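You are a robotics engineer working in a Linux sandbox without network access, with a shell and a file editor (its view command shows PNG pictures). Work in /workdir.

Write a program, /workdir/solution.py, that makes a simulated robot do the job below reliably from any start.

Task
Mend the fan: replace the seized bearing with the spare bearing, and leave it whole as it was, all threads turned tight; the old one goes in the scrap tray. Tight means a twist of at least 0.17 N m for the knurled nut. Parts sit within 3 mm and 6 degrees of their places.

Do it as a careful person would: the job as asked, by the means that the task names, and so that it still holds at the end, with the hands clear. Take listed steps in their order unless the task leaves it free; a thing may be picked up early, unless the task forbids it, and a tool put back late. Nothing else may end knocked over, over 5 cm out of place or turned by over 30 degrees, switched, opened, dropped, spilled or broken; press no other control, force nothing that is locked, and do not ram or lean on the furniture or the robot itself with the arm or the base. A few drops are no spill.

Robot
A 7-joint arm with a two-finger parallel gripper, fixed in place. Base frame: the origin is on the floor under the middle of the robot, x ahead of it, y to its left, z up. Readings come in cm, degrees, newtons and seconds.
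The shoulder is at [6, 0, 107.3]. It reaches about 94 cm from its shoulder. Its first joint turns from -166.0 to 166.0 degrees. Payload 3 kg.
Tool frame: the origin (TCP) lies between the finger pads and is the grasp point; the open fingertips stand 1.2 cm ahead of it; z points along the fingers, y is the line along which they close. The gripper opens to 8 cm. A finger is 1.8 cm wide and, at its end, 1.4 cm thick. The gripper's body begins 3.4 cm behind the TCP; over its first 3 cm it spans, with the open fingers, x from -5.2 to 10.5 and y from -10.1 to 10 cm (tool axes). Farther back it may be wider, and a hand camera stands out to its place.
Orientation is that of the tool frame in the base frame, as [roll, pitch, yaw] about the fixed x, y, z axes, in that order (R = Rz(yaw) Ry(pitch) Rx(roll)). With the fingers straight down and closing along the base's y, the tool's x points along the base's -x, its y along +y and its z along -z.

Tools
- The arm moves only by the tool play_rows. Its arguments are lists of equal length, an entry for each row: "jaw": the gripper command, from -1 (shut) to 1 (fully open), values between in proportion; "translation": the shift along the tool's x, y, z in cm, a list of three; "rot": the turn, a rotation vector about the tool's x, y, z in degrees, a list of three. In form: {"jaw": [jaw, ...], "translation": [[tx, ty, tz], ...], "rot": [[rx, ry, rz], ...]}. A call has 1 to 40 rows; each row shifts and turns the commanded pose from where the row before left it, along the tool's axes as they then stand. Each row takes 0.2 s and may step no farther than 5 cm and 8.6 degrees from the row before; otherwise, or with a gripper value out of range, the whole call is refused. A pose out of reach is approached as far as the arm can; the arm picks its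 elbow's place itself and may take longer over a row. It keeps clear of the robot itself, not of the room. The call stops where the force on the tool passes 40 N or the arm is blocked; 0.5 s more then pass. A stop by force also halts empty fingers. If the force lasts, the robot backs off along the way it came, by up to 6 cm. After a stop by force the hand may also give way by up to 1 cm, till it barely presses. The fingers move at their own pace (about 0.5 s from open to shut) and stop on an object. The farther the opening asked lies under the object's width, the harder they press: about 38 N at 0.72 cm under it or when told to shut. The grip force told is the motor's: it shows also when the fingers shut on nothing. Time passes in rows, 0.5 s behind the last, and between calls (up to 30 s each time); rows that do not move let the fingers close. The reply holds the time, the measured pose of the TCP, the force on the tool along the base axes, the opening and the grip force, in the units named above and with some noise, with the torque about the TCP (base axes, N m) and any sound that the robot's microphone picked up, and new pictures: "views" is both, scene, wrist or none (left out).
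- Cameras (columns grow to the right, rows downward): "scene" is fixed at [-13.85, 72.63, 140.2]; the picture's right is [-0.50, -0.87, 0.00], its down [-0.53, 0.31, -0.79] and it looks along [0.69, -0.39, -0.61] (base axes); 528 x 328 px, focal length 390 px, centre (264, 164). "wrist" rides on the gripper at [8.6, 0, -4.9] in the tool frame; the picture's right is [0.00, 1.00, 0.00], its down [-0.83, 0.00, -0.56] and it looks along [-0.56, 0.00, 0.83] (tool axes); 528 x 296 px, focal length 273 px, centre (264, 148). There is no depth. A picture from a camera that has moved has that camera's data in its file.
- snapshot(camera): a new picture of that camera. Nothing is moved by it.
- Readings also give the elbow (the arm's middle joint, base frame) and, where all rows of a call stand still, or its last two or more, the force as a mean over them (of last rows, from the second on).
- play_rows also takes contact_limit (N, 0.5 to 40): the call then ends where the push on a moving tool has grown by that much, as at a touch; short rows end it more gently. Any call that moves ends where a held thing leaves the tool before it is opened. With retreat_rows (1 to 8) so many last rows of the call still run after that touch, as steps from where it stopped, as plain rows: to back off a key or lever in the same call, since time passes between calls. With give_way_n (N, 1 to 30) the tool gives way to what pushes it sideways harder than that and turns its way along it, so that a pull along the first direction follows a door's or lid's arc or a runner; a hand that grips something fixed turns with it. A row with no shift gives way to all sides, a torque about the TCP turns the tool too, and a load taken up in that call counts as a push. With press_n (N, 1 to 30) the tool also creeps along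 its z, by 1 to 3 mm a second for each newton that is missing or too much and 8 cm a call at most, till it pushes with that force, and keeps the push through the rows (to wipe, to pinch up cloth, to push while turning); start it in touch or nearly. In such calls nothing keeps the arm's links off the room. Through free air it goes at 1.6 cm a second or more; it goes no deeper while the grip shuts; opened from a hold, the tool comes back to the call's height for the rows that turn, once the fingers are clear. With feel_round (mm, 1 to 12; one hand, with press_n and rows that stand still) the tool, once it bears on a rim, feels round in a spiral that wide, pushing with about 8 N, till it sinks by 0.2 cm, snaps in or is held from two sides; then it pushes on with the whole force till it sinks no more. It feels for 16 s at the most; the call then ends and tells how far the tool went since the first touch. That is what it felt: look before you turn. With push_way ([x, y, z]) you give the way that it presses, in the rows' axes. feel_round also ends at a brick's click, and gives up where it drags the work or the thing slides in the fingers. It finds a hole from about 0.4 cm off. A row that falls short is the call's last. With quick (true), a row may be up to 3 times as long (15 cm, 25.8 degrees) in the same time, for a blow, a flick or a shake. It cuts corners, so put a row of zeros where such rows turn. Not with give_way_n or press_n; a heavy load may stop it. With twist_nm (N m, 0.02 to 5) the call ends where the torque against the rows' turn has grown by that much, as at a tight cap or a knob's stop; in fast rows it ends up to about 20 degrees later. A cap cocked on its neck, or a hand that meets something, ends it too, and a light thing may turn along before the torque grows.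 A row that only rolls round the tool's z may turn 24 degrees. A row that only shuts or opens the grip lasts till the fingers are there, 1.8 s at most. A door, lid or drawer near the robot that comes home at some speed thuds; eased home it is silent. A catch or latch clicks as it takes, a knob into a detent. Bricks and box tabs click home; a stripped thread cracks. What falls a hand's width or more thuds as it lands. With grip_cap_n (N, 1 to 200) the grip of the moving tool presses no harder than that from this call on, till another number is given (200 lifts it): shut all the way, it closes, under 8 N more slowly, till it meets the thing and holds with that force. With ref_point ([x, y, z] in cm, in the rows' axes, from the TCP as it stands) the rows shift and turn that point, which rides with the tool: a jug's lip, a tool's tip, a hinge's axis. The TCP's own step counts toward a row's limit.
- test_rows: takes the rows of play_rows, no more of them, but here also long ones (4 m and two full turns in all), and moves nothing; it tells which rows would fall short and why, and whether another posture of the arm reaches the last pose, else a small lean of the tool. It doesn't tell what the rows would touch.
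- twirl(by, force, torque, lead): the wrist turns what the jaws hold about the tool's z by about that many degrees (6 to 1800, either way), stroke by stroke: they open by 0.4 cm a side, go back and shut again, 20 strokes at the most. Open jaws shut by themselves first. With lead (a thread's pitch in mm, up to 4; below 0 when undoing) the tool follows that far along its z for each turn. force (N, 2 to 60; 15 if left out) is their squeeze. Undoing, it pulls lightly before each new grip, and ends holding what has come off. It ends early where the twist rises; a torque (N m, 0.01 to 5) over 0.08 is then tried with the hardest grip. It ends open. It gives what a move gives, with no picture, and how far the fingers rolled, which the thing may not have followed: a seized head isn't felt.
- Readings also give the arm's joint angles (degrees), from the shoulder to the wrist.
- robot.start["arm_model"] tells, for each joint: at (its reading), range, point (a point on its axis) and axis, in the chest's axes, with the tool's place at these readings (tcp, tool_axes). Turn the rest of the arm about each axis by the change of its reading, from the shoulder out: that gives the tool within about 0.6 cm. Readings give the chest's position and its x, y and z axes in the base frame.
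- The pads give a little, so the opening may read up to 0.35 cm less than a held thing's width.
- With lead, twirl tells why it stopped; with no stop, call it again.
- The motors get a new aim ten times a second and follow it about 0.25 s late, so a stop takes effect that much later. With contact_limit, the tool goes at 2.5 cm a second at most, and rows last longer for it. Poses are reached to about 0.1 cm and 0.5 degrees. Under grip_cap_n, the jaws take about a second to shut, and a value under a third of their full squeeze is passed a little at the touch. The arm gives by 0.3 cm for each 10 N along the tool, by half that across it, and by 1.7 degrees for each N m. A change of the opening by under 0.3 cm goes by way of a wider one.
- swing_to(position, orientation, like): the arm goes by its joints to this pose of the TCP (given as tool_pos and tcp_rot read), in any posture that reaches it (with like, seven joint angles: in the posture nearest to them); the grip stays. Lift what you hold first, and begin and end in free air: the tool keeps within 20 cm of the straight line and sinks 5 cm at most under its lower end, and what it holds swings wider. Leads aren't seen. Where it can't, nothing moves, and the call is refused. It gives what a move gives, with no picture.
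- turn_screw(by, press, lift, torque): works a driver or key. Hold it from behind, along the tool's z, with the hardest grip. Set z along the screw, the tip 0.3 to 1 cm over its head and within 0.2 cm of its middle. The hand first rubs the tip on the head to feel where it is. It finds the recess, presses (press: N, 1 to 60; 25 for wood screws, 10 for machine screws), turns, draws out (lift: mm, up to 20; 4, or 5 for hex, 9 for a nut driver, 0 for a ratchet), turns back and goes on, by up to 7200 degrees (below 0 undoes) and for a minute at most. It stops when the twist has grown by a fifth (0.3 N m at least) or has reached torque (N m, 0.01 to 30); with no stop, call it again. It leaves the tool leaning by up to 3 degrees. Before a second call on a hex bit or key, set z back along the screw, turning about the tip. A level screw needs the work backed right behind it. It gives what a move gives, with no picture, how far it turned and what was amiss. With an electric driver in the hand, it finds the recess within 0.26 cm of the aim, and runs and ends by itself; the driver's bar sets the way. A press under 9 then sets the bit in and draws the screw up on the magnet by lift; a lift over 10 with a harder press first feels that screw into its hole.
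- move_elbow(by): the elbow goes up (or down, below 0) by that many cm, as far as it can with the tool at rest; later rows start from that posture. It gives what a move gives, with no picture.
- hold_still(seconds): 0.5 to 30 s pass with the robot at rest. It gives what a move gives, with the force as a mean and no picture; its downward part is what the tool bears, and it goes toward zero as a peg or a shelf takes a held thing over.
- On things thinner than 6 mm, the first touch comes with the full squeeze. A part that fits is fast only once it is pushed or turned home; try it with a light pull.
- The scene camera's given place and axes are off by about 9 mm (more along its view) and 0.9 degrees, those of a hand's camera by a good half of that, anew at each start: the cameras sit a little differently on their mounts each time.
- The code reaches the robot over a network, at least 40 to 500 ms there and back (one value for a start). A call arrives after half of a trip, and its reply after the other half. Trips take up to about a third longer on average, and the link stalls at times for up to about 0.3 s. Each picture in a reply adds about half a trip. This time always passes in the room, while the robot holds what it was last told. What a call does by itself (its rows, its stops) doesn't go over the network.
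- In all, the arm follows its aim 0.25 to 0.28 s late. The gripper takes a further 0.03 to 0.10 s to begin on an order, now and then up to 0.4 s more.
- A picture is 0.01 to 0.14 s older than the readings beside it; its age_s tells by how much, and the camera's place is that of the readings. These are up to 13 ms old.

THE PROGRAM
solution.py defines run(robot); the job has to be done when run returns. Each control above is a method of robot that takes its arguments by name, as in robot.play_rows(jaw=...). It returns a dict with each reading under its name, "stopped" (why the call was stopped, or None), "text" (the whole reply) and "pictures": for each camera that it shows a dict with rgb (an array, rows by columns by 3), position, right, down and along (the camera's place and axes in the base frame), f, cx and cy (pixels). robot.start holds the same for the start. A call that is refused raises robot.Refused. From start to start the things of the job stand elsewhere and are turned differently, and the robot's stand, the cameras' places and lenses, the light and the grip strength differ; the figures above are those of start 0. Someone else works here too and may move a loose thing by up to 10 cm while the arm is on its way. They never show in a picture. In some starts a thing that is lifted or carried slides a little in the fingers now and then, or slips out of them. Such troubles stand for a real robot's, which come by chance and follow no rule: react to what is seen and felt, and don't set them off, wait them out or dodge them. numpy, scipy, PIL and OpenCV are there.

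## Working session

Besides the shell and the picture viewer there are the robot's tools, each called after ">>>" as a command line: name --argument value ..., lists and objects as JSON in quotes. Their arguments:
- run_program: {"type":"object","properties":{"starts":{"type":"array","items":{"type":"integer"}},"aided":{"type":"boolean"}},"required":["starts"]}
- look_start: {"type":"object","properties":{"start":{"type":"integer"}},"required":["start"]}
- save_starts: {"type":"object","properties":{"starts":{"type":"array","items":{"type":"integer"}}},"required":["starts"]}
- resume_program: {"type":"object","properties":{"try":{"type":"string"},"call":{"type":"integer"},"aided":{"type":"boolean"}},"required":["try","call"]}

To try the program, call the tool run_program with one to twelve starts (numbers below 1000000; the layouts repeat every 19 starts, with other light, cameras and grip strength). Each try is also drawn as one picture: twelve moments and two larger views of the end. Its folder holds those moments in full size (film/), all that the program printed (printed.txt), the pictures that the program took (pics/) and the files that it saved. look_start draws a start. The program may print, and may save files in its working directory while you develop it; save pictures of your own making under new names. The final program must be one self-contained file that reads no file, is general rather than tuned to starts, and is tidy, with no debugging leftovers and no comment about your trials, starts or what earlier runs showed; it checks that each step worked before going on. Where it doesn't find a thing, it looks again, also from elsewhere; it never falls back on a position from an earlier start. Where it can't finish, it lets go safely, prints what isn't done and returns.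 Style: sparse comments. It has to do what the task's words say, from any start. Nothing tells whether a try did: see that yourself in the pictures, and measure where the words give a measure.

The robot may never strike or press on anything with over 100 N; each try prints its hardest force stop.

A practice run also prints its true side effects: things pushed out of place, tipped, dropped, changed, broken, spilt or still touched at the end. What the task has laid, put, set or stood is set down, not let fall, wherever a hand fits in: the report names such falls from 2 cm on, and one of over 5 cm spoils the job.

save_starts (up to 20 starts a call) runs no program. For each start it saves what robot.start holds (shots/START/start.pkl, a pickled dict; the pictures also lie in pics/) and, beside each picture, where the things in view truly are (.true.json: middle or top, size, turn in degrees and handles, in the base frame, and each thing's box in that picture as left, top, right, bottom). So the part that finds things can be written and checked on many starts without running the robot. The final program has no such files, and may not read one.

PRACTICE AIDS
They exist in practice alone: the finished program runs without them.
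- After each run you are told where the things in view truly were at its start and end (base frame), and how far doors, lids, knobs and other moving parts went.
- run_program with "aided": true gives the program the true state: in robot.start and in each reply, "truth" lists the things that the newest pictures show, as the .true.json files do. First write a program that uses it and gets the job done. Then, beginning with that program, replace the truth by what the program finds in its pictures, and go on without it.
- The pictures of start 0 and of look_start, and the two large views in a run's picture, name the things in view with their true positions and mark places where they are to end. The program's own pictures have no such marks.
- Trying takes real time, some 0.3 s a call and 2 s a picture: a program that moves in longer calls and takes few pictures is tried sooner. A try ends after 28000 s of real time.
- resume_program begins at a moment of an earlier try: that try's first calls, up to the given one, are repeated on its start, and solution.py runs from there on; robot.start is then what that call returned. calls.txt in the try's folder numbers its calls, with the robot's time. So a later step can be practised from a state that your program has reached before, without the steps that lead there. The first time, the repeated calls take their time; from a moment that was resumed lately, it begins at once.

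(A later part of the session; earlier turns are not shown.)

```bash
cd /workdir && sed -n 1,600p solution.py
```

```text
"""Mend the fan: take it apart, swap the bearing, build it up again."""
import itertools
import re
from contextlib import suppress
from functools import cached_property

import cv2
import numpy as np
from scipy import ndimage, optimize, signal
from scipy.spatial.transform import Rotation

UP = np.array([0.0, 0.0, 1.0])
SHOULDER = np.array([6.0, 0.0, 107.3])


class Trouble(Exception):
    """A step went wrong; the caller may try it again."""


def heading(degrees):
    a = np.radians(degrees)
    return np.array([np.cos(a), np.sin(a), 0.0])


def bearing_of(v):
    return np.degrees(np.arctan2(v[1], v[0]))


def wrap(degrees, period=360.0):
    return (degrees + period / 2) % period - period / 2


def turn(axes, degrees):
    return Rotation.from_euler(axes, degrees, degrees=True).as_matrix()


def attitude(yaw, pitch=0.0, roll=0.0):
    """Tool axes: fingers down, camera side toward yaw and raised by pitch."""
    return turn('ZYX', [yaw, -pitch, 180.0 + roll])


def azimuth(p):
    return bearing_of(np.asarray(p)[:2] - SHOULDER[:2])


def at_height(p, z):
    return np.array([p[0], p[1], z], float)


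def apart(a, b):
    return float(np.hypot(a[0] - b[0], a[1] - b[1]))


class Arm:
    """Moves of the hand, in the base frame, on top of play_rows."""

    TWIST = (-100.0, 185.0)  # what the last joint allows, from 'camera toward the robot'

    def __init__(self, robot):
        self.robot = robot
        self.sounds = []
        self.read(robot.start)
        self.opening = self.width

    def read(self, reply):
        self.reply = reply
        self.p = np.array(reply['tool_pos'], float)
        self.R = turn('xyz', reply['tcp_rot'])
        self.width = reply['grip_width']
        self.stopped = reply['stopped']
        self.force = np.array(reply.get('mean force') or reply['wrist_force'], float)
        self.sounds += re.findall(r'[a-z]+', str(reply.get('heard') or ''))
        yaw, pitch, roll = Rotation.from_matrix(self.R).as_euler('ZYX', degrees=True)
        guess = azimuth(self.p) + 180.0 - reply['joint angles'][6]
        self.angles = np.array([guess + wrap(yaw - guess), -pitch, wrap(roll - 180.0)])
        return reply

    def play(self, shifts, turns, openings=None, **options):
        openings = [self.opening] * len(shifts) if openings is None else openings
        self.opening = openings[-1]
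        return self.read(self.robot.play_rows(
            jaw=[float(np.clip(w / 4.0 - 1.0, -1.0, 1.0)) for w in openings],
            translation=np.asarray(shifts, float).tolist(),
            rot=np.asarray(turns, float).tolist(), **options))

    def unwrapped(self, p, yaw):
        middle = azimuth(p) + 180.0 + np.mean(self.TWIST)
        return middle + wrap(yaw - middle)

    def twist(self, p, yaw):
        return self.unwrapped(p, yaw) - azimuth(p) - 180.0

    def allows(self, p, yaw, swing=0.0):
        return self.TWIST[0] + swing <= self.twist(p, yaw) <= self.TWIST[1] - swing

    @staticmethod
    def rows(p0, angles0, p1, angles1, step, turn_step=8.0):
        n = int(max(1, np.ceil(np.linalg.norm(p1 - p0) / step),
                    np.ceil(np.linalg.norm(angles1 - angles0) / turn_step)))
        axes = [attitude(*(angles0 + (angles1 - angles0) * i / n)) for i in range(n + 1)]
        shifts = [R.T @ (p1 - p0) / n for R in axes[:-1]]
        turns = [Rotation.from_matrix(a.T @ b).as_rotvec(degrees=True) for a, b in zip(axes, axes[1:])]
        return shifts, turns

    def move(self, p, yaw=None, pitch=0.0, roll=0.0, step=4.0, rest=0, **options):
        """Straight to a pose; False if something cut the move short."""
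        p = np.asarray(p, float)
        angles = self.angles if yaw is None else np.array([self.unwrapped(p, yaw), pitch, roll])
        shifts, turns = self.rows(self.p, self.angles, p, angles, step, 7.5)
        shifts += [np.zeros(3)] * rest
        turns += [np.zeros(3)] * rest
        views = options.pop('views', 'none')
        for i in range(0, len(shifts), 40):
            last = i + 40 >= len(shifts)
            self.play(shifts[i:i + 40], turns[i:i + 40], views=views if last else 'none', **options)
            if self.stopped or 'out of reach' in self.reply['text']:
                return False
        return True

    def shift(self, by, step=1.0, rest=0, **options):
        """A step from the commanded pose, which keeps whatever push there is."""
        by = np.asarray(by, float)
        n = int(np.clip(np.ceil(np.linalg.norm(by) / step), 1, 40 - rest))
        self.play([self.R.T @ by / n] * n + [np.zeros(3)] * rest, np.zeros((n + rest, 3)), **options)
        return not self.stopped

    def settle(self, p, within=0.05, height=0.1, tries=6):
        """Work the joints' stiction out until the tool reads p."""
        for _ in range(tries):
            miss = p - self.p
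            if np.hypot(*miss[:2]) <= within and abs(miss[2]) <= height:
                return True
            self.shift(miss * 0.75)
        return apart(p, self.p) <= 2 * within

    def grip(self, opening, force=None, rest=1):
        options = {} if force is None else {'grip_cap_n': force}
        self.play(np.zeros((rest, 3)), np.zeros((rest, 3)), [opening] * rest, **options)
        return self.width

    @property
    def contorted(self):
        return abs(self.reply['joint angles'][2]) > 50.0

    def straighten(self):
        """Bring the elbow back over the line from the shoulder to the hand."""
        like = [azimuth(self.p), 10.0, 0.0, self.reply['joint angles'][3], 0.0, 55.0, -self.twist(self.p, self.angles[0])]
        with suppress(self.robot.Refused):
            self.read(self.robot.swing_to(position=self.p.tolist(), orientation=list(self.reply['tcp_rot']),
                                          like=[float(angle) for angle in like]))

    def could(self, poses):
        """Whether the arm can pass through these (position, yaw, pitch) in turn."""
        shifts, turns = [], []
        p, angles = self.p, self.angles
        for goal, yaw, pitch in poses:
            aim = np.array([self.unwrapped(goal, yaw), pitch, 0.0])
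            more = self.rows(p, angles, goal, aim, 4.0, 12.0)
            shifts, turns, p, angles = shifts + more[0], turns + more[1], goal, aim
        reply = self.robot.test_rows(jaw=[self.opening / 4.0 - 1.0] * len(shifts),
                                     translation=np.array(shifts).tolist(), rot=np.array(turns).tolist())
        return 'every row is in reach' in reply['text']


LENS = np.array([[0.0, -0.8264, -0.5631], [1.0, 0.0, 0.0], [0.0, -0.5631, 0.8264]])  # camera axes in the tool


def sample(image, uv):
    """Bilinear values at pixel places of any shape."""
    flat = uv.reshape(-1, 2).astype(np.float32)
    n = len(flat)
    grid = np.resize(flat, (-(-n // 512), 512, 2))
    values = cv2.remap(image, grid, None, cv2.INTER_LINEAR, borderMode=cv2.BORDER_REPLICATE)
    return values.reshape(-1, *image.shape[2:])[:n].reshape(uv.shape[:-1] + image.shape[2:])


def summit(profile):
    i = int(np.argmax(profile[1:-1])) + 1
    a, b, c = profile[i - 1:i + 2]
    return i + float(np.clip(0.5 * (a - c) / min(a - 2 * b + c, -1e-9), -1, 1))


class Mount:
    """Where the hand camera truly sits on the tool."""

    def __init__(self):
        self.x = np.array([8.6, 0.0, -4.93, 0.0, 0.0, 0.0])

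    @staticmethod
    def axes(x):
        return LENS @ Rotation.from_rotvec(x[3:], degrees=True).as_matrix()

    def calibrate(self, views):
        """Fit the mount to features shared by the views and to the open fingertips."""
        first, second, a, b = matched_rays(views)
        if len(a) < 40:
            raise Trouble('too little texture in view to calibrate the hand camera')
        tools = np.array([v.p for v in views])
        axes = np.array([v.R for v in views])
        f, centre = views[0].f, views[0].centre
        tips = fingertip_marks(views)

        def epipolar(x):
            c, r = tools + axes @ x[:3], axes @ self.axes(x)
            base = c[second] - c[first]
            ra, rb = np.einsum('nij,nj->ni', r[first], a), np.einsum('nij,nj->ni', r[second], b)
            la = np.einsum('nji,nj->ni', r[first], np.cross(base, rb))[:, :2]
            lb = np.einsum('nji,nj->ni', r[second], np.cross(base, ra))[:, :2]
            return f * np.sum(ra * np.cross(base, rb), 1) / np.sqrt(np.sum(la ** 2 + lb ** 2, 1) + 1e-9)

        def fingers(x):
            marks = np.array([[-0.68, -4.018, 1.124], [0.5, -4.6, 1.238], [-0.68, 4.018, 1.124], [0.5, 4.6, 1.238]])
            q = (marks - x[:3]) @ self.axes(x)
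            return (f * q[:, :2] / q[:, 2:] + centre)[range(4), [0, 1, 0, 1]] - tips

        x = self.x
        for gate, scale in ((20.0, 3.0), (4.0, 1.0), (1.5, 0.3)):
            good = np.abs(epipolar(x)) < gate

            def misfit(x):
                e = epipolar(x)[good] / scale
                e = np.sign(e) * np.sqrt(np.log1p(e ** 2)) * scale
                return np.concatenate([e, 2.5 * fingers(x), 0.05 * (x - self.x)])
            x = optimize.least_squares(misfit, x).x
        if good.sum() < 30 or np.abs(fingers(x)).max() > 2.5:
            raise Trouble('the hand camera would not calibrate')
        self.x = x
        return triangulate(views, first[good], second[good], a[good], b[good])


def matched_rays(views):
    pairs = []
    for (i, one), (j, other) in itertools.combinations(enumerate(views), 2):
        (ra, da), (rb, db) = one.features, other.features
        if min(len(ra), len(rb)) > 5 and np.linalg.norm(one.c - other.c) > 3.0:
            pairs += [(i, j, *ra[m.queryIdx], *rb[m.trainIdx]) for m, rival in cv2.BFMatcher().knnMatch(da, db, k=2)
                      if m.distance < 0.8 * rival.distance]
    pairs = np.array(pairs).reshape(-1, 8)
    return pairs[:, 0].astype(int), pairs[:, 1].astype(int), pairs[:, 2:5], pairs[:, 5:]


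def triangulate(views, first, second, a, b):
    c, r = np.array([v.c for v in views]), np.array([v.axes for v in views])
    a, b = np.einsum('nij,nj->ni', r[first], a), np.einsum('nij,nj->ni', r[second], b)
    normal = np.cross(a, b)
    square = np.sum(normal ** 2, 1)
    along = np.sum(np.cross(c[second] - c[first], b) * normal, 1) / np.maximum(square, 1e-9)
    sound = (square > 0.03 * np.sum(a ** 2, 1) * np.sum(b ** 2, 1)) & (along > 5)
    return (c[first] + along[:, None] * a)[sound]


def fingertip_marks(views):
    """Inner column and top row of the left and of the right pad."""
    grey = np.mean([v.rgb.mean(2) for v in views if v.width > 7.8], 0)
    top_of_band, columns = int(0.66 * len(grey)), grey.shape[1]
    marks = []
    for side in (1, -1):
        half = ndimage.gaussian_filter(grey[top_of_band:, ::side][:, :columns // 2], 0.7)
        labels, count = ndimage.label(half < 0.55 * np.median(half[:15, 100:]))
        if not count:
            raise Trouble('the fingertips are not to be seen')
        rows, cols = np.nonzero(labels == 1 + np.argmax(np.bincount(labels.ravel())[1:]))
        top = max(rows.min(), 5)
        inner = int(np.clip(cols[rows < top + 45].max(), 30, columns // 2 - 8))
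        down, across = np.gradient(half)
        row = top - 5 + np.mean([summit(-down[top - 5:top + 6, c]) for c in range(inner - 24, inner - 11)])
        edge = [summit(across[r, inner - 6:inner + 6]) for r in range(top + 12, min(top + 34, len(half)))]
        column = inner - 6 + ndimage.uniform_filter1d(np.array(edge), 5).max()
        marks += [column if side > 0 else columns - 1 - column, top_of_band + row]
    return np.array(marks)


class View:
    """A picture of the hand camera, placed by the tool's pose and the mount."""

    def __init__(self, reply, mount):
        picture = reply['pictures']['wrist']
        self.mount = mount
        self.rgb = np.asarray(picture['rgb'], np.uint8)
        self.f = picture['f']
        self.centre = np.array([picture['cx'], picture['cy']]) - 0.5
        self.p = np.array(reply['tool_pos'], float)
        self.R = np.array([picture['right'], picture['down'], picture['along']], float).T @ LENS.T
        self.width = reply['grip_width']

    @property
    def c(self):
        return self.p + self.R @ self.mount.x[:3]

    @property
    def axes(self):
        return self.R @ Mount.axes(self.mount.x)

    def project(self, points):
        q = (np.asarray(points, float) - self.c) @ self.axes
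        return self.f * q[..., :2] / np.maximum(q[..., 2:], 0.05) + self.centre

    def outline(self, solids, grow=0):
        """Mask of convex solids, each given by its corners."""
        mask = np.zeros(self.rgb.shape[:2], np.uint8)
        for corners in solids:
            cv2.fillConvexPoly(mask, cv2.convexHull(np.clip(self.project(corners), -4e3, 4e3).round().astype(np.int32)), 1)
        return cv2.dilate(mask, np.ones((2 * grow + 1,) * 2, np.uint8)) > 0

    @cached_property
    def clear(self):
        """1 where the picture shows neither a finger nor its own border."""
        sections = ((1.25, 0.65, 1.5), (0.8, 0.95, 1.7), (-1.0, 1.1, 2.1), (-2.2, 1.2, 3.4))
        fingers = [np.array([[x, side * (self.width / 2 + y), z] for z, half, thick in pair
                             for x in (-half, half) for y in (0.0, thick)]) @ self.R.T + self.p
                   for side in (-1, 1) for pair in zip(sections, sections[1:])]
        clear = ~self.outline(fingers, 3)
        clear[:2], clear[-2:], clear[:, :2], clear[:, -2:] = False, False, False, False
        return clear.astype(np.float32)

    @cached_property
    def features(self):
        grey = cv2.cvtColor(self.rgb, cv2.COLOR_RGB2GRAY)
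        mask = np.full(grey.shape, 255, np.uint8)
        mask[int(0.7 * len(grey)):, 60:200] = mask[int(0.7 * len(grey)):, -200:-60] = 0
        sift = cv2.SIFT_create(1500, contrastThreshold=0.02, enable_precise_upscale=True)
        keys, looks = sift.detectAndCompute(grey, mask)
        if not keys:
            return np.zeros((0, 3)), None
        uv = (np.array([k.pt for k in keys]) - self.centre) / self.f
        return np.c_[uv, np.ones(len(uv))], np.sqrt(looks / looks.sum(1, keepdims=True))

    @cached_property
    def tone(self):
        """Log brightness, redness and blueness: shade and colour cast only add to these."""
        r, g, b = np.log(self.rgb.astype(np.float32) + 10.0).transpose(2, 0, 1)
        return np.dstack([(r + g + b) / 3, r - g, b - g])

    @cached_property
    def slopes(self):
        return slopes(self.tone, 0.8)

    @cached_property
    def faint(self):
        """The slope of an edge that just stands out from the picture's noise."""
        return 0.012 + 2.0 * np.percentile(np.sqrt(sum(np.sum(g ** 2, -1) for g in self.slopes)), 30)

    def plan(self, grid, z, hidden=()):
        """The picture laid out on a grid of places at the heights z, and where that is valid."""
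        uv = self.project(np.dstack([grid, np.full(grid.shape[:2], z)]))
        seen = sample(self.clear * ~self.outline(hidden), uv) > 0.99
        return sample(self.tone, uv), seen


class RoomView(View):
    """A picture of the fixed camera."""

    c = axes = None

    def __init__(self, picture):
        self.rgb = np.asarray(picture['rgb'], np.uint8)
        self.f = picture['f']
        self.centre = np.array([picture['cx'], picture['cy']]) - 0.5
        self.c = np.array(picture['position'], float)
        self.axes = np.array([picture['right'], picture['down'], picture['along']], float).T
        self.clear = np.pad(np.ones(np.subtract(self.rgb.shape[:2], 4), np.float32), 2)


def square_grid(centre, half, cell):
    steps = np.arange(-half, half + cell / 2, cell)
    return np.dstack(np.meshgrid(centre[0] + steps, centre[1] + steps))


def slopes(image, blur):
    smooth = cv2.GaussianBlur(image, (0, 0), blur)
    return cv2.Sobel(smooth, -1, 1, 0, ksize=1, scale=0.5), cv2.Sobel(smooth, -1, 0, 1, ksize=1, scale=0.5)


def grain(image, blur, faint):
    """Edges as complex numbers: twice the normal's angle, and a length from 0 (flat) to 1."""
    gx, gy = slopes(image, blur)
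    g = gx + 1j * gy
    return (np.sum(g * g, -1) / (np.sum(np.abs(g) ** 2, -1) + faint ** 2)).astype(np.complex64)


def correlate(field, kernel):
    return signal.fftconvolve(field, np.conj(kernel[::-1, ::-1]), 'same').real


def post(foot, radius, height):
    return np.array([foot + radius * heading(a) + z * UP for a in range(0, 360, 30) for z in (0.0, height)])


class Shape:
    """A thing made of upright drums and level bars, with further rings and lines drawn on it."""

    def __init__(self, drums=(), bars=(), rings=(), lines=(), level=0.0, radius=0.0, period=0):
        self.level, self.radius, self.period = level, radius, period  # of its outline from above
        self.drums = list(drums)  # x, radius, bottom, top
        self.bars = list(bars)  # direction, from, to, half width, bottom, top
        self.rings = list(rings)  # x, radius, height
        self.lines = [np.array(line, float) for line in lines]

    def carrying(self, other, x, z):
        return Shape(self.drums + [(a + x, r, low + z, high + z) for a, r, low, high in other.drums],
                     self.bars + [(*bar[:4], bar[4] + z, bar[5] + z) for bar in other.bars],
                     self.rings + [(a + x, r, h + z) for a, r, h in other.rings],
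                     self.lines + [line + (x, 0.0, z) for line in other.lines], self.level, self.radius, self.period)

    @cached_property
    def corners(self):
        rims = [post(np.array([x, 0.0, low]), r, high - low) for x, r, low, high in self.drums]
        return np.concatenate(rims + self.lines)

    def edges(self, eye, spacing):
        """Points on the edges that are in sight from the eye, and the edges' directions there."""
        lines = list(self.lines)
        rings = self.rings + [(x, r, z) for x, r, *ends in self.drums for z in ends]
        for x, r, low, high in self.drums:
            way = eye[:2] - (x, 0.0)
            spread = np.degrees(np.arccos(min(r / max(np.linalg.norm(way), 1e-6), 1.0)))
            for side in (-1, 1):
                foot = r * heading(bearing_of(way) + side * spread) + (x, 0.0, 0.0)
                lines.append(np.array([foot + low * UP, foot + high * UP]))
        for way, near, far, half, *ends in self.bars:
            lines += [np.array([(near, -half, z), (far, -half, z), (far, half, z), (near, half, z)]) @ turn('z', way).T
                      for z in ends]
        points, ways = [], []
        for x, r, z in rings:
            a = np.linspace(0, 2 * np.pi, max(8, int(2 * np.pi * r / spacing)), endpoint=False)
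            points.append(np.c_[x + r * np.cos(a), r * np.sin(a), np.full(len(a), z)])
            ways.append(np.c_[-np.sin(a), np.cos(a), np.zeros(len(a))])
        for a, b in (pair for line in lines for pair in zip(line, line[1:])):
            n = max(1, int(np.linalg.norm(b - a) / spacing))
            points.append(a + np.outer((np.arange(n) + 0.5) / n, b - a))
            ways.append(np.tile((b - a) / np.linalg.norm(b - a), (n, 1)))
        points, ways = np.concatenate(points), np.concatenate(ways)
        shown = ~self.hides(points, eye)
        return points[shown], ways[shown]

    def hides(self, points, eye, skin=0.04):
        rays = eye - points
        rays[np.abs(rays) < 1e-6] = 1e-6
        hidden = np.zeros(len(points), bool)
        for x, r, low, high in self.drums:
            enter, leave = np.sort([(low + skin - points[:, 2]) / rays[:, 2], (high - skin - points[:, 2]) / rays[:, 2]], 0)
            off, enter = points[:, :2] - (x, 0.0), np.maximum(enter, 0.0)
            nearest = np.clip(-np.sum(off * rays[:, :2], 1) / np.sum(rays[:, :2] ** 2, 1), enter, leave)
            hidden |= (enter < leave) & (np.hypot(*(off + nearest[:, None] * rays[:, :2]).T) < r - skin)
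        for way, near, far, half, low, high in self.bars:
            axes = turn('z', way)
            sides = np.array([(near + skin, skin - half, low + skin), (far - skin, half - skin, high - skin)])
            enter, leave = np.sort((sides[:, None] - points @ axes) / (rays @ axes), 0)
            hidden |= np.maximum(enter.max(1), 0.0) < leave.min(1)
        return hidden


class Pose:
    """Where a shape stands, and how well the pictures bear that out (0 to 1)."""

    def __init__(self, p, R=0.0, score=0.0):
        self.p = np.array(p, float)
        self.R = turn('z', R) if np.isscalar(R) else R
        self.score = score

    @property
    def turn(self):
        return bearing_of(self.R[:, 0])

    @property
    def tilt(self):
        return np.degrees(np.arccos(np.clip(self.R[2, 2], -1.0, 1.0)))


def edge_hits(shape, pose, view, reach, hidden):
    """For points of the shape's edges: how they move with the pose, and the picture's edges beside them."""
    eye = (view.c - pose.p) @ pose.R
    points, ways = shape.edges(eye, 3.0 * np.linalg.norm(eye) / view.f)
    points, ways = points @ pose.R.T + pose.p, ways @ pose.R.T
    uv = view.project(points)
    seen = sample(view.clear * ~view.outline(hidden) if hidden else view.clear, uv) > 0.99 if len(uv) else []
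    points, ways, uv = points[seen], ways[seen], uv[seen]
    if len(uv) < 5:
        return None
    along = view.project(points + 0.01 * ways) - uv
    along /= np.linalg.norm(along, axis=1, keepdims=True) + 1e-12
    normal = along[:, ::-1] * (1, -1)
    q = (points - view.c) @ view.axes
    moves = (view.f / q[:, 2:] * np.c_[normal, -np.sum(normal * q[:, :2], 1) / q[:, 2]]) @ view.axes.T
    steps = np.arange(-reach - 1.0, reach + 1.1)
    places = uv[:, None] + steps[:, None] * normal[:, None]
    gx, gy = (sample(g, places) for g in view.slopes)
    across, aside = (np.sum((gx * d[:, :1, None] + gy * d[:, 1:, None]) ** 2, -1) for d in (normal, along))
    a, b, c = np.sqrt(across[:, :-2]), np.sqrt(across[:, 1:-1]), np.sqrt(across[:, 2:])
    clarity = np.maximum(across - 3.0 * aside, 0.0) / (across + aside + view.faint ** 2)
    offsets = steps[1:-1] + np.clip(0.5 * (a - c) / np.minimum(a - 2 * b + c, -1e-9), -0.5, 0.5)
    return np.c_[moves, np.radians(np.cross(points - pose.p, moves))], offsets, clarity[:, 1:-1] * (b >= a) * (b > c)


def fit(shape, views, pose, slack, reaches=(6, 3, 2), hidden=(), frame=np.eye(3)):
    """Slide the shape onto the pictures' edges. slack: how far it may go along and about the frame's axes."""
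    span = np.kron(np.eye(2), frame) * slack
    gone = np.zeros(6)
    for reach in reaches:
        hits = [hit for hit in (edge_hits(shape, pose, view, reach, hidden) for view in views) if hit]
        if not hits:
            return Pose(pose.p, pose.R)
        moves, offsets, clarity = (np.concatenate(part) for part in zip(*hits))
        moves, step = moves @ span, np.zeros(6)
        for width in np.geomspace(reach / 2.0, max(reach / 5.0, 0.7), 6):
            weights = clarity * np.exp(-0.5 * ((offsets - (moves @ step)[:, None]) / width) ** 2)
            weights /= (weights.sum(1, keepdims=True) + 0.2) * 4.0 * width ** 2
            step = np.linalg.solve(moves.T @ (moves * weights.sum(1, keepdims=True)) + np.eye(6),
                                   moves.T @ np.sum(weights * offsets, 1) - gone)
        gone += step
        score = np.mean(np.max(clarity * np.exp(-0.5 * (offsets - (moves @ step)[:, None]) ** 2), 1))
        step = span @ step
        pose = Pose(pose.p + step[:3], Rotation.from_rotvec(step[3:], degrees=True).as_matrix() @ pose.R, score)
    return pose


def fit_turning(shape, views, pose, swing, *options, **more):
    """The best of fits begun at turns up to swing either side of the pose's."""
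    count = int(min(swing, shape.period / 2) / 4.0)
    return best(fit(shape, views, Pose(pose.p, pose.R @ turn('z', 4.0 * k)), *options, **more) for k in range(-count, count + 1))


def edge_plan(views, grid, z, hidden=(), spread=3.0):
    """The views' edges on a level, averaged."""
    total, count = np.zeros(grid.shape[:2], np.complex64), np.zeros(grid.shape[:2], np.float32)
    for view in views:
        image, seen = view.plan(grid, z, hidden)
        if seen.any():
            seen = cv2.erode(seen.astype(np.uint8), np.ones((3, 3), np.uint8))
            total, count = total + seen * grain(image, 0.8, 1.3 * view.faint), count + seen
    field = total / (count + 0.5)
    return field - ndimage.gaussian_filter(field, spread)


def stencil(points, ways, cell):
    half = int(np.abs(points[:, :2]).max() / cell) + 3
    kernel = np.zeros((2 * half + 1,) * 2, np.complex64)
    column, row = np.round(points[:, :2] / cell).astype(int).T + half
    np.add.at(kernel, (row, column), -(ways[:, 0] + 1j * ways[:, 1]) ** 2 / len(points))
    return kernel


def peaks(response, count, spread):
    """Indices of the highest local maxima."""
    where = np.argwhere(response == ndimage.maximum_filter(response, spread))
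    return [tuple(i) for i in where[np.argsort(-response[tuple(where.T)])[:count]]]


def likely_poses(shape, views, centre, half, cell, count=4, hidden=()):
    """Where about the centre the shape may be standing upright."""
    grid = square_grid(centre, half + shape.radius, cell)
    field = edge_plan(views, grid, centre[2] + shape.level, hidden)
    points, ways = shape.edges(1e3 * UP, cell / 2)
    flat = (np.abs(points[:, 2] - shape.level) < 0.8) & (np.abs(ways[:, 2]) < 0.5)
    turns = np.arange(0.0, shape.period, np.degrees(1.5 * cell / shape.radius)) if shape.period else [0.0]
    responses = np.array([correlate(field, stencil(points[flat] @ turn('z', a).T, ways[flat] @ turn('z', a).T, cell))
                          for a in turns])
    response = responses.max(0) * (np.abs(grid - centre[:2]).max(-1) <= half)
    return [Pose(at_height(grid[i], centre[2]), turns[responses[:, i[0], i[1]].argmax()], response[i])
            for i in peaks(response, count, int(shape.radius / cell) | 1) if response[i] > 0.05]


def tinted_places(tint, views, centre, half, count=4, hidden=()):
    """Where about the centre a small patch stands out from its ground in the given colour."""
    grid = square_grid(centre, half, 0.3)
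    total, weight = np.zeros(grid.shape[:2]), np.zeros(grid.shape[:2])
    for view in views:
        image, seen = view.plan(grid, centre[2] + 1.0, hidden)
        hue, seen = image[..., 1:] @ np.float32(tint), seen.astype(np.float32)
        near, far = (cv2.GaussianBlur(hue * seen, (0, 0), blur) / (cv2.GaussianBlur(seen, (0, 0), blur) + 1e-3)
                     for blur in (2.3, 9.0))
        total, weight = total + (near - far) * seen, weight + seen
    response = total / (weight + 0.5)
    return [Pose(at_height(grid[i], centre[2]), 0.0, response[i]) for i in peaks(response, count, 9) if response[i] > 0.05]


def table_edges(views, middle, inside, hidden):
    """The long straight edges round some points inside, as (outward normal, offset)."""
    grid = square_grid(middle, 75.0, 0.5)
    field = edge_plan(views, grid, middle[2], hidden)
    xy, field = grid[np.abs(field) > 0.15] - middle[:2], field[np.abs(field) > 0.15]

    def votes(way):
        facing = np.maximum((field * np.exp(-2j * np.radians(way))).real - 0.7 * np.abs(field), 0.0)
        beside = np.abs(xy @ heading(way + 90)[:2]) < 45.0
        beyond = np.arange(70) > ((inside - middle) @ heading(way)).max() - 1.5
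        return np.histogram(xy @ heading(way)[:2], 70, (0.0, 70.0), weights=facing * beside)[0] * beyond

    strength, edges = np.array([votes(way).max() for way in range(360)]), []
    for way in sorted(range(strength.reshape(4, 90).sum(0).argmax(), 360, 90), key=lambda way: -strength[way]):
        counts, normal = votes(way), heading(way)[:2]
        if counts.max() > 5.0:
            offset = np.argmax(counts > 0.6 * counts.max())
            edges.append((normal, middle[:2] @ normal + offset))
            field = field * (xy @ normal < offset + 2.5)
    return edges


def best(poses):
    return max(poses, key=lambda pose: pose.score, default=Pose(np.zeros(3)))
```

```bash
cd /workdir && sed -n 600,1130p solution.py
```

```text
    return max(poses, key=lambda pose: pose.score, default=Pose(np.zeros(3)))


def ears(half, far, low, high):
    return [(way, 4.2, far, half, low, high) for way in (0, 180)]


def oblong(x, y, z, corner=0.7):
    return ([[(side * x, corner - y, z), (side * x, y - corner, z)] for side in (-1, 1)]
            + [[(corner - x, side * y, z), (x - corner, side * y, z)] for side in (-1, 1)])


BLADE = [(1.9, -23, 0.5), (7.52, -23, 0.5), (7.52, -8.5, 0.87), (7.52, 6, 1.24), (7.52, 20.7, 1.62), (7.52, 35.3, 2.0),
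         (4.7, 29.4, 2.0), (1.9, 23.5, 2.0)]
IMPELLER = Shape([(0, 1.88, 0.6, 3.15)], level=1.25, radius=7.6, period=72,
                 lines=[[r * heading(a + 72 * k) + z * UP for r, a, z in BLADE] for k in range(5)])
SHIELD = Shape([(0, 4.5, 0, 0.38), (0, 1.82, 1.1, 2.6)], ears(1.0, 6.3, 0, 0.37),
               [(0, 0.6, 2.6), (5.3, 0.32, 0.37), (-5.3, 0.32, 0.37)], level=0.3, radius=6.4, period=180)
NUT = Shape([(0, 1.14, 0.7, 1.7), (0, 0.6, 0, 0.7)], rings=[(0, 0.27, 1.7), (0, 0.27, 0)], level=1.7, radius=1.2)
OLD_BEARING = Shape([(0, 1.5, 0, 0.9)], rings=[(0, 0.52, 0.9), (0, 0.52, 0)], level=0.9, radius=1.5)
SPARE_BEARING = Shape([(0, 1.5, 0, 0.9)], rings=[(0, r, z) for r in (0.52, 0.79, 1.21) for z in (0, 0.9)], level=0.9, radius=1.5)
MOTOR = Shape([(0, 4.5, 0.85, 6.2), (0, 0.49, 6.2, 12.46), (5.3, 0.25, 6.2, 7.68), (-5.3, 0.25, 6.2, 7.68)],
              ears(0.93, 6.12, 5.8, 6.15) + [(way, 4.0, 8.9, 0.78, 0, 0.2) for way in (90, 210, 330)],
              level=6.2, radius=6.4, period=180)
ROTOR = Shape(rings=[(0, 4.16, 0), (0, 2.1, 0.07)])
TRAY = Shape(lines=oblong(5.0, 6.5, 2.45) + oblong(4.7, 6.2, 2.45), level=2.45, radius=8.2, period=180)


class Part:
    """A loose part of the fan: its make, and what is known of its whereabouts."""

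    # shape, width in the grip, opening, TCP over its underside, underside over the table when built in
    MAKES = {'impeller': (IMPELLER, 3.68, 6.0, 3.4, 10.6),
             'end shield': (SHIELD, 3.74, 5.6, 3.15, 6.2),
             'nut': (NUT, 2.2, 3.5, 1.8, 6.6),
             'seized bearing': (OLD_BEARING, 2.9, 4.3, 1.42, 6.6),
             'spare bearing': (SPARE_BEARING, 2.9, 4.6, 1.42, 6.6)}
    # colour against the table, height of the middle of the gripped band, tilts at which it can rest
    SMALL = {'nut': ((0.2, -1.0), 1.2, (0, 50, 90, 180)),
             'seized bearing': ((1.0, 0.0), 0.45, (0, 90)),
             'spare bearing': ((-0.4, 0.9), 0.45, (0, 90))}

    def __init__(self, kind, side=0):
        self.kind, self.side = kind, side
        self.shape, self.width, self.opening, self.hang, self.seat = self.MAKES[kind]
        self.tint, self.waist, self.tilts = self.SMALL.get(kind, (None, self.hang - 0.8, (0,)))
        self.radius, self.height = self.shape.radius, self.shape.corners[:, 2].max()
        self.place = 'fan'  # or 'loose' (on its pin), 'hand', 'table', 'lost', 'tray'
        self.pose = None  # where it was last seen
        self.in_hand = None  # its pose in the tool frame
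        self.held_at = self.width
        self.home_turn = 0.0  # from the line of the studs

    @property
    def on_fan(self):
        return self.place in ('fan', 'loose')

    def depth(self, R):
        """How far the held part reaches below the TCP with the tool's axes at R."""
        return -min((self.shape.corners @ self.in_hand.R.T @ R[2]).min(), 0.0) - self.in_hand.p @ R[2]

    def resting_poses(self, p):
        for tilt in self.tilts:
            for way in range(0, 360 if tilt % 180 else 1, 30):
                R = turn('ZY', [way, tilt])
                yield Pose(at_height(p - self.waist * R[:, 2], p[2] - (self.shape.corners @ R[2]).min()), R)


class Bench:
    """The table and what stands on it, for keeping the hand clear."""

    STUD, STUD_TOP, SHAFT_TOP, TRAY_FLOOR = 5.3, 7.8, 12.6, 0.4

    def __init__(self, parts):
        self.parts = parts
        self.table = self.motor = self.tray = self.board = None
        self.edges = []

    def seat_of(self, part):
        return self.motor.p + self.motor.R @ (part.side * self.STUD, 0.0, part.seat)

    def assembly(self):
        """The motor with what is on it now, bar the impeller."""
        parts = [part for part in self.parts if part.place == 'fan' and part.shape is not IMPELLER]
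        closed = any(part.shape is SHIELD for part in parts)
        shape = MOTOR if closed else MOTOR.carrying(ROTOR, 0.0, 6.2)
        for part in parts:
            if not closed or 'bearing' not in part.kind:
                shape = shape.carrying(part.shape, part.side * self.STUD, part.seat)
        return shape

    def posts(self, but=None):
        """Obstacles as upright cylinders: middle, radius, height."""
        p, R = self.motor.p, self.motor.R
        posts = [(p, 4.6, 6.3), (p, 0.5, self.SHAFT_TOP)]
        posts += [(p + R @ heading(way) * r, 1.2, 0.3) for way in (90, 210, 330) for r in (5.5, 7.0, 8.2)]
        posts += [(p + side * self.STUD * R[:, 0], *size) for side in (-1, 1) for size in ((1.3, 6.6), (0.3, self.STUD_TOP))]
        if self.tray:
            posts += [(self.tray.p + s * 2.0 * self.tray.R[:, 1], 6.8, 2.5) for s in (-1, 1)]
        for part in self.parts:
            if part is not but and part.place == 'table':
                posts.append((part.pose.p, part.radius, part.height))
            elif part is not but and part.on_fan:
                posts.append((self.seat_of(part), part.radius, part.seat + part.height + 0.8 * (part.place == 'loose')))
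        return posts

    def footprints(self):
        """Points that are surely over the table."""
        points = [post(self.motor.p, 6.0, 0.0), post(self.tray.p, 5.0, 0.0)]
        return np.concatenate(points + ([[self.board.foot + 20.0 * self.board.rise]] if self.board else []))

    @property
    def walls(self):
        """Edges that may have a wall behind them: all but those by the robot and by the tray."""
        return [(normal, offset) for normal, offset in self.edges
                if SHOULDER[:2] @ normal < offset and self.tray.p[:2] @ normal < offset - 18.0]

    def off_walls(self, p):
        """The nearest place where the hand is free to turn."""
        p = np.array(p, float)
        for normal, offset in self.walls:
            p[:2] -= max(p[:2] @ normal - offset + 14.0, 0.0) * normal
        return p

    def room(self, p, yaw, pitch=0.0, opening=4.0, but=None, walls=True):
        """The least gap between the hand, with what it holds, and anything on or by the table."""
        R = attitude(yaw, pitch)
        points = np.vstack([hand_points(opening) @ R.T + p, wrist_centre(p, R) + WRIST])
        girth = np.zeros(len(points))
        if but and but.place == 'hand':
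            points = np.vstack([points, at_height(p + R @ but.in_hand.p, p[2] - but.depth(R))])
            girth = np.append(girth, but.radius)
        gaps = [np.maximum(np.hypot(*(points[:, :2] - middle[:2]).T) - radius - girth, points[:, 2] - self.table - height).min()
                for middle, radius, height in self.posts(but)]
        gaps += [(offset - 1.0 - points[:, :2] @ normal - girth).min() for normal, offset in self.walls if walls]
        return min(gaps + [(self.board.gap(points) - girth).min() if self.board else np.inf])

    def screens(self):
        """What may hide a thing on the table, as corners of solids."""
        solids = [post(self.motor.p + 0.8 * UP, 4.6, 6.2), post(self.motor.p + 6.0 * UP, 0.7, 6.7)]
        solids += [post(self.seat_of(part), part.radius, part.height) for part in self.parts if part.on_fan]
        return solids + ([self.board.corners()] if self.board else [])

    def margin(self, xy):
        """How far inside the table's edges places lie."""
        xy = np.asarray(xy)[..., :2]
        return np.min([offset - xy @ normal for normal, offset in self.edges] + [np.full(xy.shape[:-1], 99.0)], 0)

    def parking_costs(self, part, start, xy, space=5.0):
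        reach, margin = np.hypot(*(xy - SHOULDER[:2]).T), self.margin(xy)
        gap = np.min([np.hypot(*(xy - middle[:2]).T) - radius for middle, radius, _ in self.posts(part)], 0) - max(part.radius, 3.0)
        for normal, offset in self.walls:
            gap = np.minimum(gap, offset - 11.0 - xy @ normal)
        if self.board:
            gap = np.minimum(gap, (xy - self.board.foot[:2]) @ heading(bearing_of(self.board.normal))[:2] - max(part.radius, 6.5))
        from_motor = np.hypot(*(xy - self.motor.p[:2]).T)
        cost = (np.hypot(*(xy - start[:2]).T) + 4.0 * np.maximum(space - gap, 0) + 2.5 * np.maximum(13.0 - margin, 0)
                + 4.0 * np.maximum(max(15.0, 12.0 + part.radius) - from_motor, 0)
                + 2.0 * np.maximum(reach - 67.0, 0) + 0.5 * np.maximum(44.0 - reach, 0))
        return np.where((gap > 0.8) & (from_motor > 13.0) & (reach > 32.0) & (reach < 78.5) & (margin > 5.5), cost, np.inf)

    def parking(self, part, start, space):
        """Free places on the table for a part, the handiest first; a place for the end shield is kept."""
        xy = square_grid(self.motor.p, 45.0, 1.5).reshape(-1, 2)
        cost = self.parking_costs(part, start, xy, space)
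        for later in self.parts:
            if later.shape is SHIELD and later is not part and later.on_fan:
                costs = self.parking_costs(later, self.motor.p, xy)
                kept = np.argsort(costs)[:400]
                gap = np.linalg.norm(xy[:, None] - xy[kept], axis=-1) - max(part.radius, 3.0) - later.radius
                cost += np.minimum(costs[kept] + 4.0 * np.maximum(5.0 - gap, 0) + 500.0 * (gap < 1.5), 500.0).min(1)
        return [at_height(xy[i], self.table) for i in np.argsort(cost) if np.isfinite(cost[i])]


WRIST = np.array([r * heading(a) - np.sqrt(81.0 - r * r) * UP for r in (2.0, 5.0, 7.5, 9.0) for a in range(0, 360, 20)])


def wrist_centre(p, R):
    along = R[:, 2]
    back = -heading(azimuth(p - 20.7 * along))
    back -= along * (back @ along)
    return p - 20.7 * along + 8.8 * back / np.linalg.norm(back)


def reach_left(p, R):
    distance = np.linalg.norm(wrist_centre(p, R) - SHOULDER)
    return min(70.5 - distance, distance - 22.5)


def hand_points(opening):
    fingers = [(x, side * (opening / 2 + y), z) for x in (-0.9, 0.9) for side in (-1, 1)
               for y, z in ((0.0, 1.2), (1.4, 1.2), (2.2, -1.0), (3.4, -2.4))]
    body = [(x, y, z) for x in (-2.8, 0.0, 2.8) for y in np.linspace(-10.1, 10.1, 21) for z in (-3.4, -7.0)]
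    camera = [(x, y, z) for x in (-5.2, 7.0, 8.7, 10.5) for y in np.linspace(-4.5, 4.5, 7) for z in (-4.0, -8.0)]
    flange = [7.5 * heading(a) - z * UP for a in range(0, 360, 30) for z in (12.0, 18.0, 24.0, 30.0)]
    return np.array(fingers + body + camera + flange)


class Board:
    """The leaflet: a board that leans back, with a prop behind it."""

    WIDTH, HEIGHT = 42.0, 27.0

    def __init__(self, points, table, views):
        self.foot, self.normal = points.mean(0), np.linalg.svd(points - points.mean(0), full_matrices=False)[2][2]
        self.normal = self.normal * np.sign(self.normal[2])
        self.along = heading(bearing_of(self.normal) + 90)
        self.rise = np.cross(self.normal, self.along)
        self.foot = self.foot - self.rise * (self.foot[2] - table) / self.rise[2]
        low, high = np.percentile((points - self.foot) @ self.along, (15, 85))
        self.span = self.find_ends(views, min(low, high - self.WIDTH) - 1.0, max(high, low + self.WIDTH) + 1.0)

    def find_ends(self, views, low, high):
        """The two upright edges a board's width apart, if they show between low and high."""
        steps, width = np.arange(low - 1.0, high + 1.0, 0.25), int(self.WIDTH / 0.25)
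        face = self.foot + steps[:, None] * self.along + np.arange(2.0, 28.0, 0.25)[:, None, None] * self.rise
        profile = edge_plan(views, face[..., :2], face[..., 2], (), 8.0).real.mean(0)
        pairs = profile[:-width] + profile[width:]
        start = steps[pairs.argmax()]
        return (start - 1.0, start + self.WIDTH + 1.0) if pairs.max() > 0.3 else (low, high)

    @classmethod
    def among(cls, points, table, views):
        points = points[points[:, 2] > table + 1.0]
        best = np.zeros(len(points), bool)
        rng = np.random.default_rng(0)
        for _ in range(600 if len(points) > 20 else 0):
            a, b, c = points[rng.choice(len(points), 3, replace=False)]
            normal = np.cross(b - a, c - a)
            normal /= np.linalg.norm(normal) + 1e-9
            near = np.abs((points - a) @ normal) < 0.35
            if 0.35 < abs(normal[2]) < 0.8 and near.sum() > best.sum():
                best = near
        return cls(points[best], table, views) if best.sum() >= 20 else None

    def gap(self, points):
        d = points - self.foot
        side = d @ self.along
        return np.max([d @ self.normal, self.span[0] - side, side - self.span[1], d[:, 2] - self.HEIGHT], 0)

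    def corners(self):
        top = self.rise * self.HEIGHT / self.rise[2]
        return np.array([self.foot + s * self.along + up for s in self.span
                         for up in (0.8 * self.normal * (1, 1, 0), top, top * (1, 1, 0))])


class Hands:
    """Ways of handling the parts: travel, grip, set down, thread on, turn."""

    SQUEEZE = 30.0

    def __init__(self, robot):
        self.robot = robot
        self.arm = Arm(robot)
        self.impeller, self.shield = Part('impeller'), Part('end shield')
        self.nuts = [Part('nut', 1), Part('nut', -1)]
        self.old, self.spare = Part('seized bearing'), Part('spare bearing')
        self.spare.place = 'lost'
        self.bench = Bench([self.impeller, self.shield, *self.nuts, self.old, self.spare])

    @property
    def held(self):
        return next((part for part in self.bench.parts if part.place == 'hand'), None)

    def held_pose(self, part):
        return Pose(self.arm.p + self.arm.R @ part.in_hand.p, self.arm.R @ part.in_hand.R)

    def take(self, part):
        """Note the part as held; the fingers have centred it between them."""
        R = self.arm.R
        part.place, part.in_hand = 'hand', Pose((part.pose.p - self.arm.p) @ R * (1, 0, 1), R.T @ part.pose.R)
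        part.held_at = self.arm.width

    def check_hold(self):
        part = self.held
        if part and self.arm.width < part.held_at - 0.6:
            part.place, part.pose = 'lost', self.held_pose(part)
            raise Trouble(f'the {part.kind} slipped out of the fingers')

    def go(self, p, yaw=None, pitch=0.0, **options):
        arrived = self.arm.move(p, yaw, pitch, **options)
        self.check_hold()
        if not arrived and (self.arm.stopped or np.linalg.norm(self.arm.p - p) > 1.0):
            raise Trouble(f'the arm did not get there ({self.arm.stopped or "out of reach"})')

    def rise(self, height, step=2.0):
        if self.arm.p[2] < self.bench.table + height - 0.3:
            self.go(at_height(self.arm.p, self.bench.table + height), step=step)

    def clear_height(self, stations):
        """The least height over the table at which the hand can pass the stations (x, y, yaw, pitch)."""
        bench, held = self.bench, self.held
        path = np.concatenate([np.linspace(a, b, int(max(apart(a, b) / 1.5, abs(b[2] - a[2]) / 8.0)) + 2)
                               for a, b in zip(stations, stations[1:])])
        height = 4.5 + (held.hang if held else 1.5)
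        for x, y, yaw, pitch in path:
            while height < 40.0 and bench.room(np.array([x, y, bench.table + height]), yaw, pitch, self.arm.width, held, False) < 1.3:
                height += 0.5
        return height

    def travel(self, p, yaw, pitch=0.0, **options):
        """Up, across and down, keeping off the things on the table and the robot's own body."""
        arm, bench = self.arm, self.bench
        goal = np.array([p[0], p[1], arm.unwrapped(p, yaw), pitch])
        if apart(arm.p, p) > 1.0 or np.abs(goal[2:] - arm.angles[:2]).sum() > 5.0:
            if arm.contorted and not self.held:
                self.rise(26.0)
                arm.straighten()
            start = np.array([*arm.p[:2], *arm.angles[:2]])
            stations = [start, bench.off_walls(start), bench.off_walls(goal), goal]
            middle = np.mean(stations[1:3], 0)
            if apart(middle, SHOULDER) < min(36.0, apart(p, SHOULDER) - 2.0, apart(arm.p, SHOULDER) - 2.0):
                stations.insert(2, np.array([*(SHOULDER + 38.0 * heading(azimuth(middle)))[:2], *middle[2:]]))
            height = self.clear_height(stations)
            self.rise(height)
            for station in stations[1:-1]:
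                if apart(station, start) > 0.1 and apart(station, goal) > 0.1:
                    self.go(at_height(station, max(arm.p[2], p[2])), *station[2:], step=3.0)
            if p[2] < bench.table + height - 0.3:
                self.go(at_height(p, bench.table + height), yaw, pitch, step=3.0)
        self.go(p, yaw, pitch, step=3.0 if apart(arm.p, p) > 1.0 else 1.5, **options)

    def best_yaw(self, p, part, choices=None, pitch=0.0):
        """A yaw with room for the hand at p and the least twist of the wrist, and that room."""
        arm = self.arm
        choices = azimuth(p) + 180.0 + np.arange(-90.0, 181.0, 10.0) if choices is None else choices
        rated = [(min(self.bench.room(p, yaw, pitch, part.opening, part), 3.0), -abs(arm.twist(p, yaw) - 10.0), yaw)
                 for yaw in choices if arm.allows(p, yaw)]
        room, _, yaw = max(rated, key=lambda r: r[0] + r[1] / 150.0, default=(-1.0, 0.0, 0.0))
        return yaw, room

    def lower(self, z, beyond=0.6, limit=2.5):
        """Down to a touch that is due at the height z; False if there was none."""
        arm = self.arm
        touched = arm.p[2] > z + 1.2 and not arm.shift((z + 1.0 - arm.p[2]) * UP, step=0.4, contact_limit=4.0)
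        touched = touched or not arm.shift((z - beyond - arm.p[2]) * UP, step=0.1, contact_limit=limit)
        self.check_hold()
        return touched

    def reach_for(self, p):
        """Down round a part with open fingers."""
        arm = self.arm
        arm.settle(at_height(p, arm.p[2]), within=0.08, height=0.5)
        for z, step in ((p[2] + 1.6, 0.5), (p[2] + 0.1, 0.15)):
            if arm.p[2] > z + 0.05 and not arm.shift((z - arm.p[2]) * UP, step=step, contact_limit=3.5):
                if arm.p[2] > p[2] + 0.3:
                    raise Trouble('the fingers met something on the way down')
                arm.shift(0.1 * UP)
                p = at_height(p, max(arm.p[2], p[2]))
        arm.settle(p, within=0.04, height=0.06)

    def close_on(self, part, force=SQUEEZE, play=0.25):
        width = self.arm.grip(0.0, force, rest=3)
        if abs(width - part.width) > play:
            self.arm.grip(min(8.0, max(part.opening, width + 1.0)), rest=2)
            raise Trouble(f'the fingers closed to {width:.1f} cm, not on the {part.kind}')

    def let_go(self, part, place):
        if part.place == 'hand':
            part.pose = self.held_pose(part)
        self.arm.grip(part.opening, rest=2)
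        part.place = place

    def pulls(self, by=0.15):
        """Whether what the fingers hold stays fast under a light pull."""
        arm = self.arm
        arm.shift(np.zeros(3), rest=2)
        before, z = arm.force[2], arm.p[2]
        for lift in (1, 2, 3):
            arm.shift(by * UP, rest=3)
            fast = arm.force[2] < min(before, 0.0) - 2.0
            if fast or arm.p[2] > z + 1.4 * by + 0.05:
                break
        arm.shift(-lift * by * UP, step=by)
        return fast

    def press(self, force):
        """Push down in small steps till the force is there, then ease off."""
        arm = self.arm
        for _ in range(30):
            arm.shift(-np.clip((force - arm.force[2]) / 60.0, 0.06, 0.2) * UP, rest=3)
            if arm.force[2] > force:
                break
        for _ in range(8):
            if arm.force[2] < 1.5:
                break
            arm.shift(min(arm.force[2] / 35.0, 0.3) * UP, rest=3)

    def thread_on(self, part, pin_top, entry):
        """Lower the held part over its pin till it is on by entry, feeling round if it bears on the pin's end."""
        arm, bench = self.arm, self.bench
        rim = at_height(bench.seat_of(part), bench.table + pin_top) - arm.R @ part.in_hand.p
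        aim, depth = rim + 0.35 * UP, rim[2] - entry
        offsets = square_grid((0.0, 0.0), 0.48, 0.04)
        odds = np.exp(-np.sum(offsets ** 2, -1) / 0.03) + 0.02
        if arm.p[2] > rim[2] + 1.2:
            arm.settle(at_height(aim, arm.p[2]), within=0.1, height=0.5)
            arm.shift((rim[2] + 0.9 - arm.p[2]) * UP, step=0.4, contact_limit=4.0)
        for _ in range(25):
            self.check_hold()
            arm.settle(aim + at_height(offsets[peaks(ndimage.gaussian_filter(odds, 1.0), 1, 3)[0]], 0.0), within=0.035, height=0.15)
            for touches in range(5):
                free = arm.shift((depth - 0.15 - arm.p[2]) * UP, step=0.08, contact_limit=2.5)
                self.check_hold()
                if free or arm.p[2] < depth:
                    return
                if arm.p[2] > rim[2] - 0.08:
                    odds *= 1.0 - 0.7 * np.exp(-np.sum((offsets - (arm.p - aim)[:2]) ** 2, -1) / 0.01)
                    if touches:
                        break
                arm.shift(np.zeros(3), rest=3)
                push = arm.force * (1, 1, 0)
                arm.shift(0.06 * push / max(np.linalg.norm(push), 1.0))
            arm.shift((aim[2] - arm.p[2]) * UP, step=0.3)
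        raise Trouble(f'the {part.kind} would not go on')

    def strokes(self, nut, count, way, pace=22.5, climb=0.025, **options):
        """Quarter turns of a nut (way 1 tightens), with a new grip before each; False at a stop."""
        arm = self.arm
        back, ahead = 4, int(round(90.0 / pace))
        start = wrap(self.bench.motor.turn - arm.angles[0], 180.0)
        shifts, turns, openings = [], [], []
        for _ in range(count):
            again = -45.0 * way - start
            if abs(again) > 2.0 or arm.opening > 0.0:
                turns += [0.0] + [again / back] * back + [0.0, 0.0]
                openings += [nut.opening] * (1 + back) + [0.0, 0.0]
                shifts += [0.0] * (back + 3)
            turns += [90.0 * way / ahead] * ahead
            openings += [0.0] * ahead
            shifts += [climb * way / ahead] * ahead
            start = 45.0 * way
        shifts, load = np.outer(shifts, UP), np.hypot(*arm.force[:2])
        if load > 6.0 and openings[0] > 0.0:  # ease a sideways load on the motor
            shifts[0] += min(0.015 * (load - 6.0), 0.1) * heading(bearing_of(arm.force)) @ arm.R
        arm.play(shifts, np.outer(turns, UP), openings, **options)
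        if arm.width < nut.width - 0.4:
            nut.place, nut.pose = 'loose', Pose(self.bench.seat_of(nut))
            raise Trouble('the nut is not between the fingers')
        return not arm.stopped


class Looks(Hands):
    """Finding the things with the cameras."""

    SURE = 0.4  # score from which a fit counts

    def __init__(self, robot):
        super().__init__(robot)
        self.mount = Mount()
        self.overview = [View(robot.start, self.mount)]

    def snap(self):
        self.arm.shift(np.zeros(3), views='wrist')
        self.check_hold()
        return View(self.arm.reply, self.mount)

    def glance(self, p, twist):
        """A picture from high above everything, from as near to p as the arm gets."""
        if self.arm.move(p, azimuth(p) + 180.0 + twist, rest=1, views='wrist'):
            return View(self.arm.reply, self.mount)
        if self.arm.stopped:
            raise Trouble(f'the arm did not get there ({self.arm.stopped})')
        return self.snap()

    def pan(self, p, twists):
        backward = self.arm.twist(self.arm.p, self.arm.angles[0]) > np.mean(twists)
        return [self.glance(p, twist) for twist in sorted(twists, reverse=bool(backward))]

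    def look(self, over, height, yaw):
        bench = self.bench
        p = self.within_reach(at_height(over, bench.table + height), 32.0, 90.0)
        while reach_left(p, attitude(yaw)) < 0.0:
            p = p - heading(azimuth(p))
        if bench.room(at_height(p, bench.table + 40.0), yaw, 0.0, self.arm.opening, self.held) < 0.2:
            p = bench.off_walls(p)
        while bench.room(p, yaw, 0.0, self.arm.opening, self.held, False) < 1.5:
            p = p + UP
        self.travel(p, yaw, rest=1, views='wrist')
        return View(self.arm.reply, self.mount)

    def looks(self, stations):
        """Pictures from those of the stations (place, height, yaw) that are in reach."""
        views = []
        for station in stations:
            try:
                views.append(self.look(*station))
            except Trouble:
                if self.arm.stopped:
                    raise
        return views

    @staticmethod
    def within_reach(p, near=38.0, far=72.0):
        return at_height(SHOULDER, p[2]) + np.clip(apart(p, SHOULDER), near, far) * heading(azimuth(p))

    def spot_impeller(self, views):
        guesses = [pose for z in np.arange(69.0, 103.0, 3.0)
                   for pose in likely_poses(IMPELLER, views, np.array([40.0, 0.0, z]), 75.0, 0.6, 3)]
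        for guess in sorted(guesses, key=lambda pose: -pose.score)[:20]:
            pose = fit(IMPELLER, views, guess, (1.5, 1.5, 2.0, 0, 0, 4), (8, 5, 3, 2))
            if pose.score > self.SURE:
                return pose
        return None

    def survey(self):
        arm, bench, views = self.arm, self.bench, self.overview
        shift = 7.0 * (len(views) // 5 % 3)
        top = SHOULDER + np.clip(apart(arm.p, SHOULDER), 36.0, 50.0) * heading(np.clip(azimuth(arm.p), -80.0, 80.0)) + 13.0 * UP
        views.append(self.glance(top, np.clip(arm.twist(arm.p, arm.angles[0]), -80.0, 80.0)))
        views += self.pan(top, np.arange(-80.0, 81.0, 40.0) + shift)
        with suppress(Trouble):
            self.mount.calibrate(views[-20:])
        fan = self.spot_impeller(views[-7:])
        fan = fan or self.spot_impeller([RoomView(self.robot.snapshot(camera='scene')['pictures']['scene'])])
        if not fan:
            self.glance(self.within_reach(top + 6.0 * UP, 42.0, 42.0), 0.0)
            raise Trouble('the fan is not to be seen')
        station = self.within_reach(at_height(fan.p - 10.0 * heading(azimuth(fan.p)), fan.p[2] + 34.0), 38.0, 52.0)
        views += self.pan(station, np.arange(-80.0, 81.0, 40.0) + shift)
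        with suppress(Trouble):
            self.mount.calibrate(views[-20:])
        fan = fit(IMPELLER, views[-5:], fan, (1.5, 1.5, 2.0, 0, 0, 4), (8, 5, 3, 2))
        fan = fan if fan.score > self.SURE else self.spot_impeller(views[-5:])
        if not fan:
            raise Trouble('lost sight of the fan')
        for twist in sorted((-70.0, 0.0, 70.0), reverse=bool(arm.twist(arm.p, arm.angles[0]) > 0)):
            views.append(self.glance(fan.p + 19.5 * UP + 4.0 * heading(azimuth(fan.p) + 180.0 + twist), twist))
        points = self.mount.calibrate(views[-20:])
        fan = fit(IMPELLER, views[-8:], fan, (1.0, 1.0, 1.0, 0, 0, 4))
        if fan.score < self.SURE:
```

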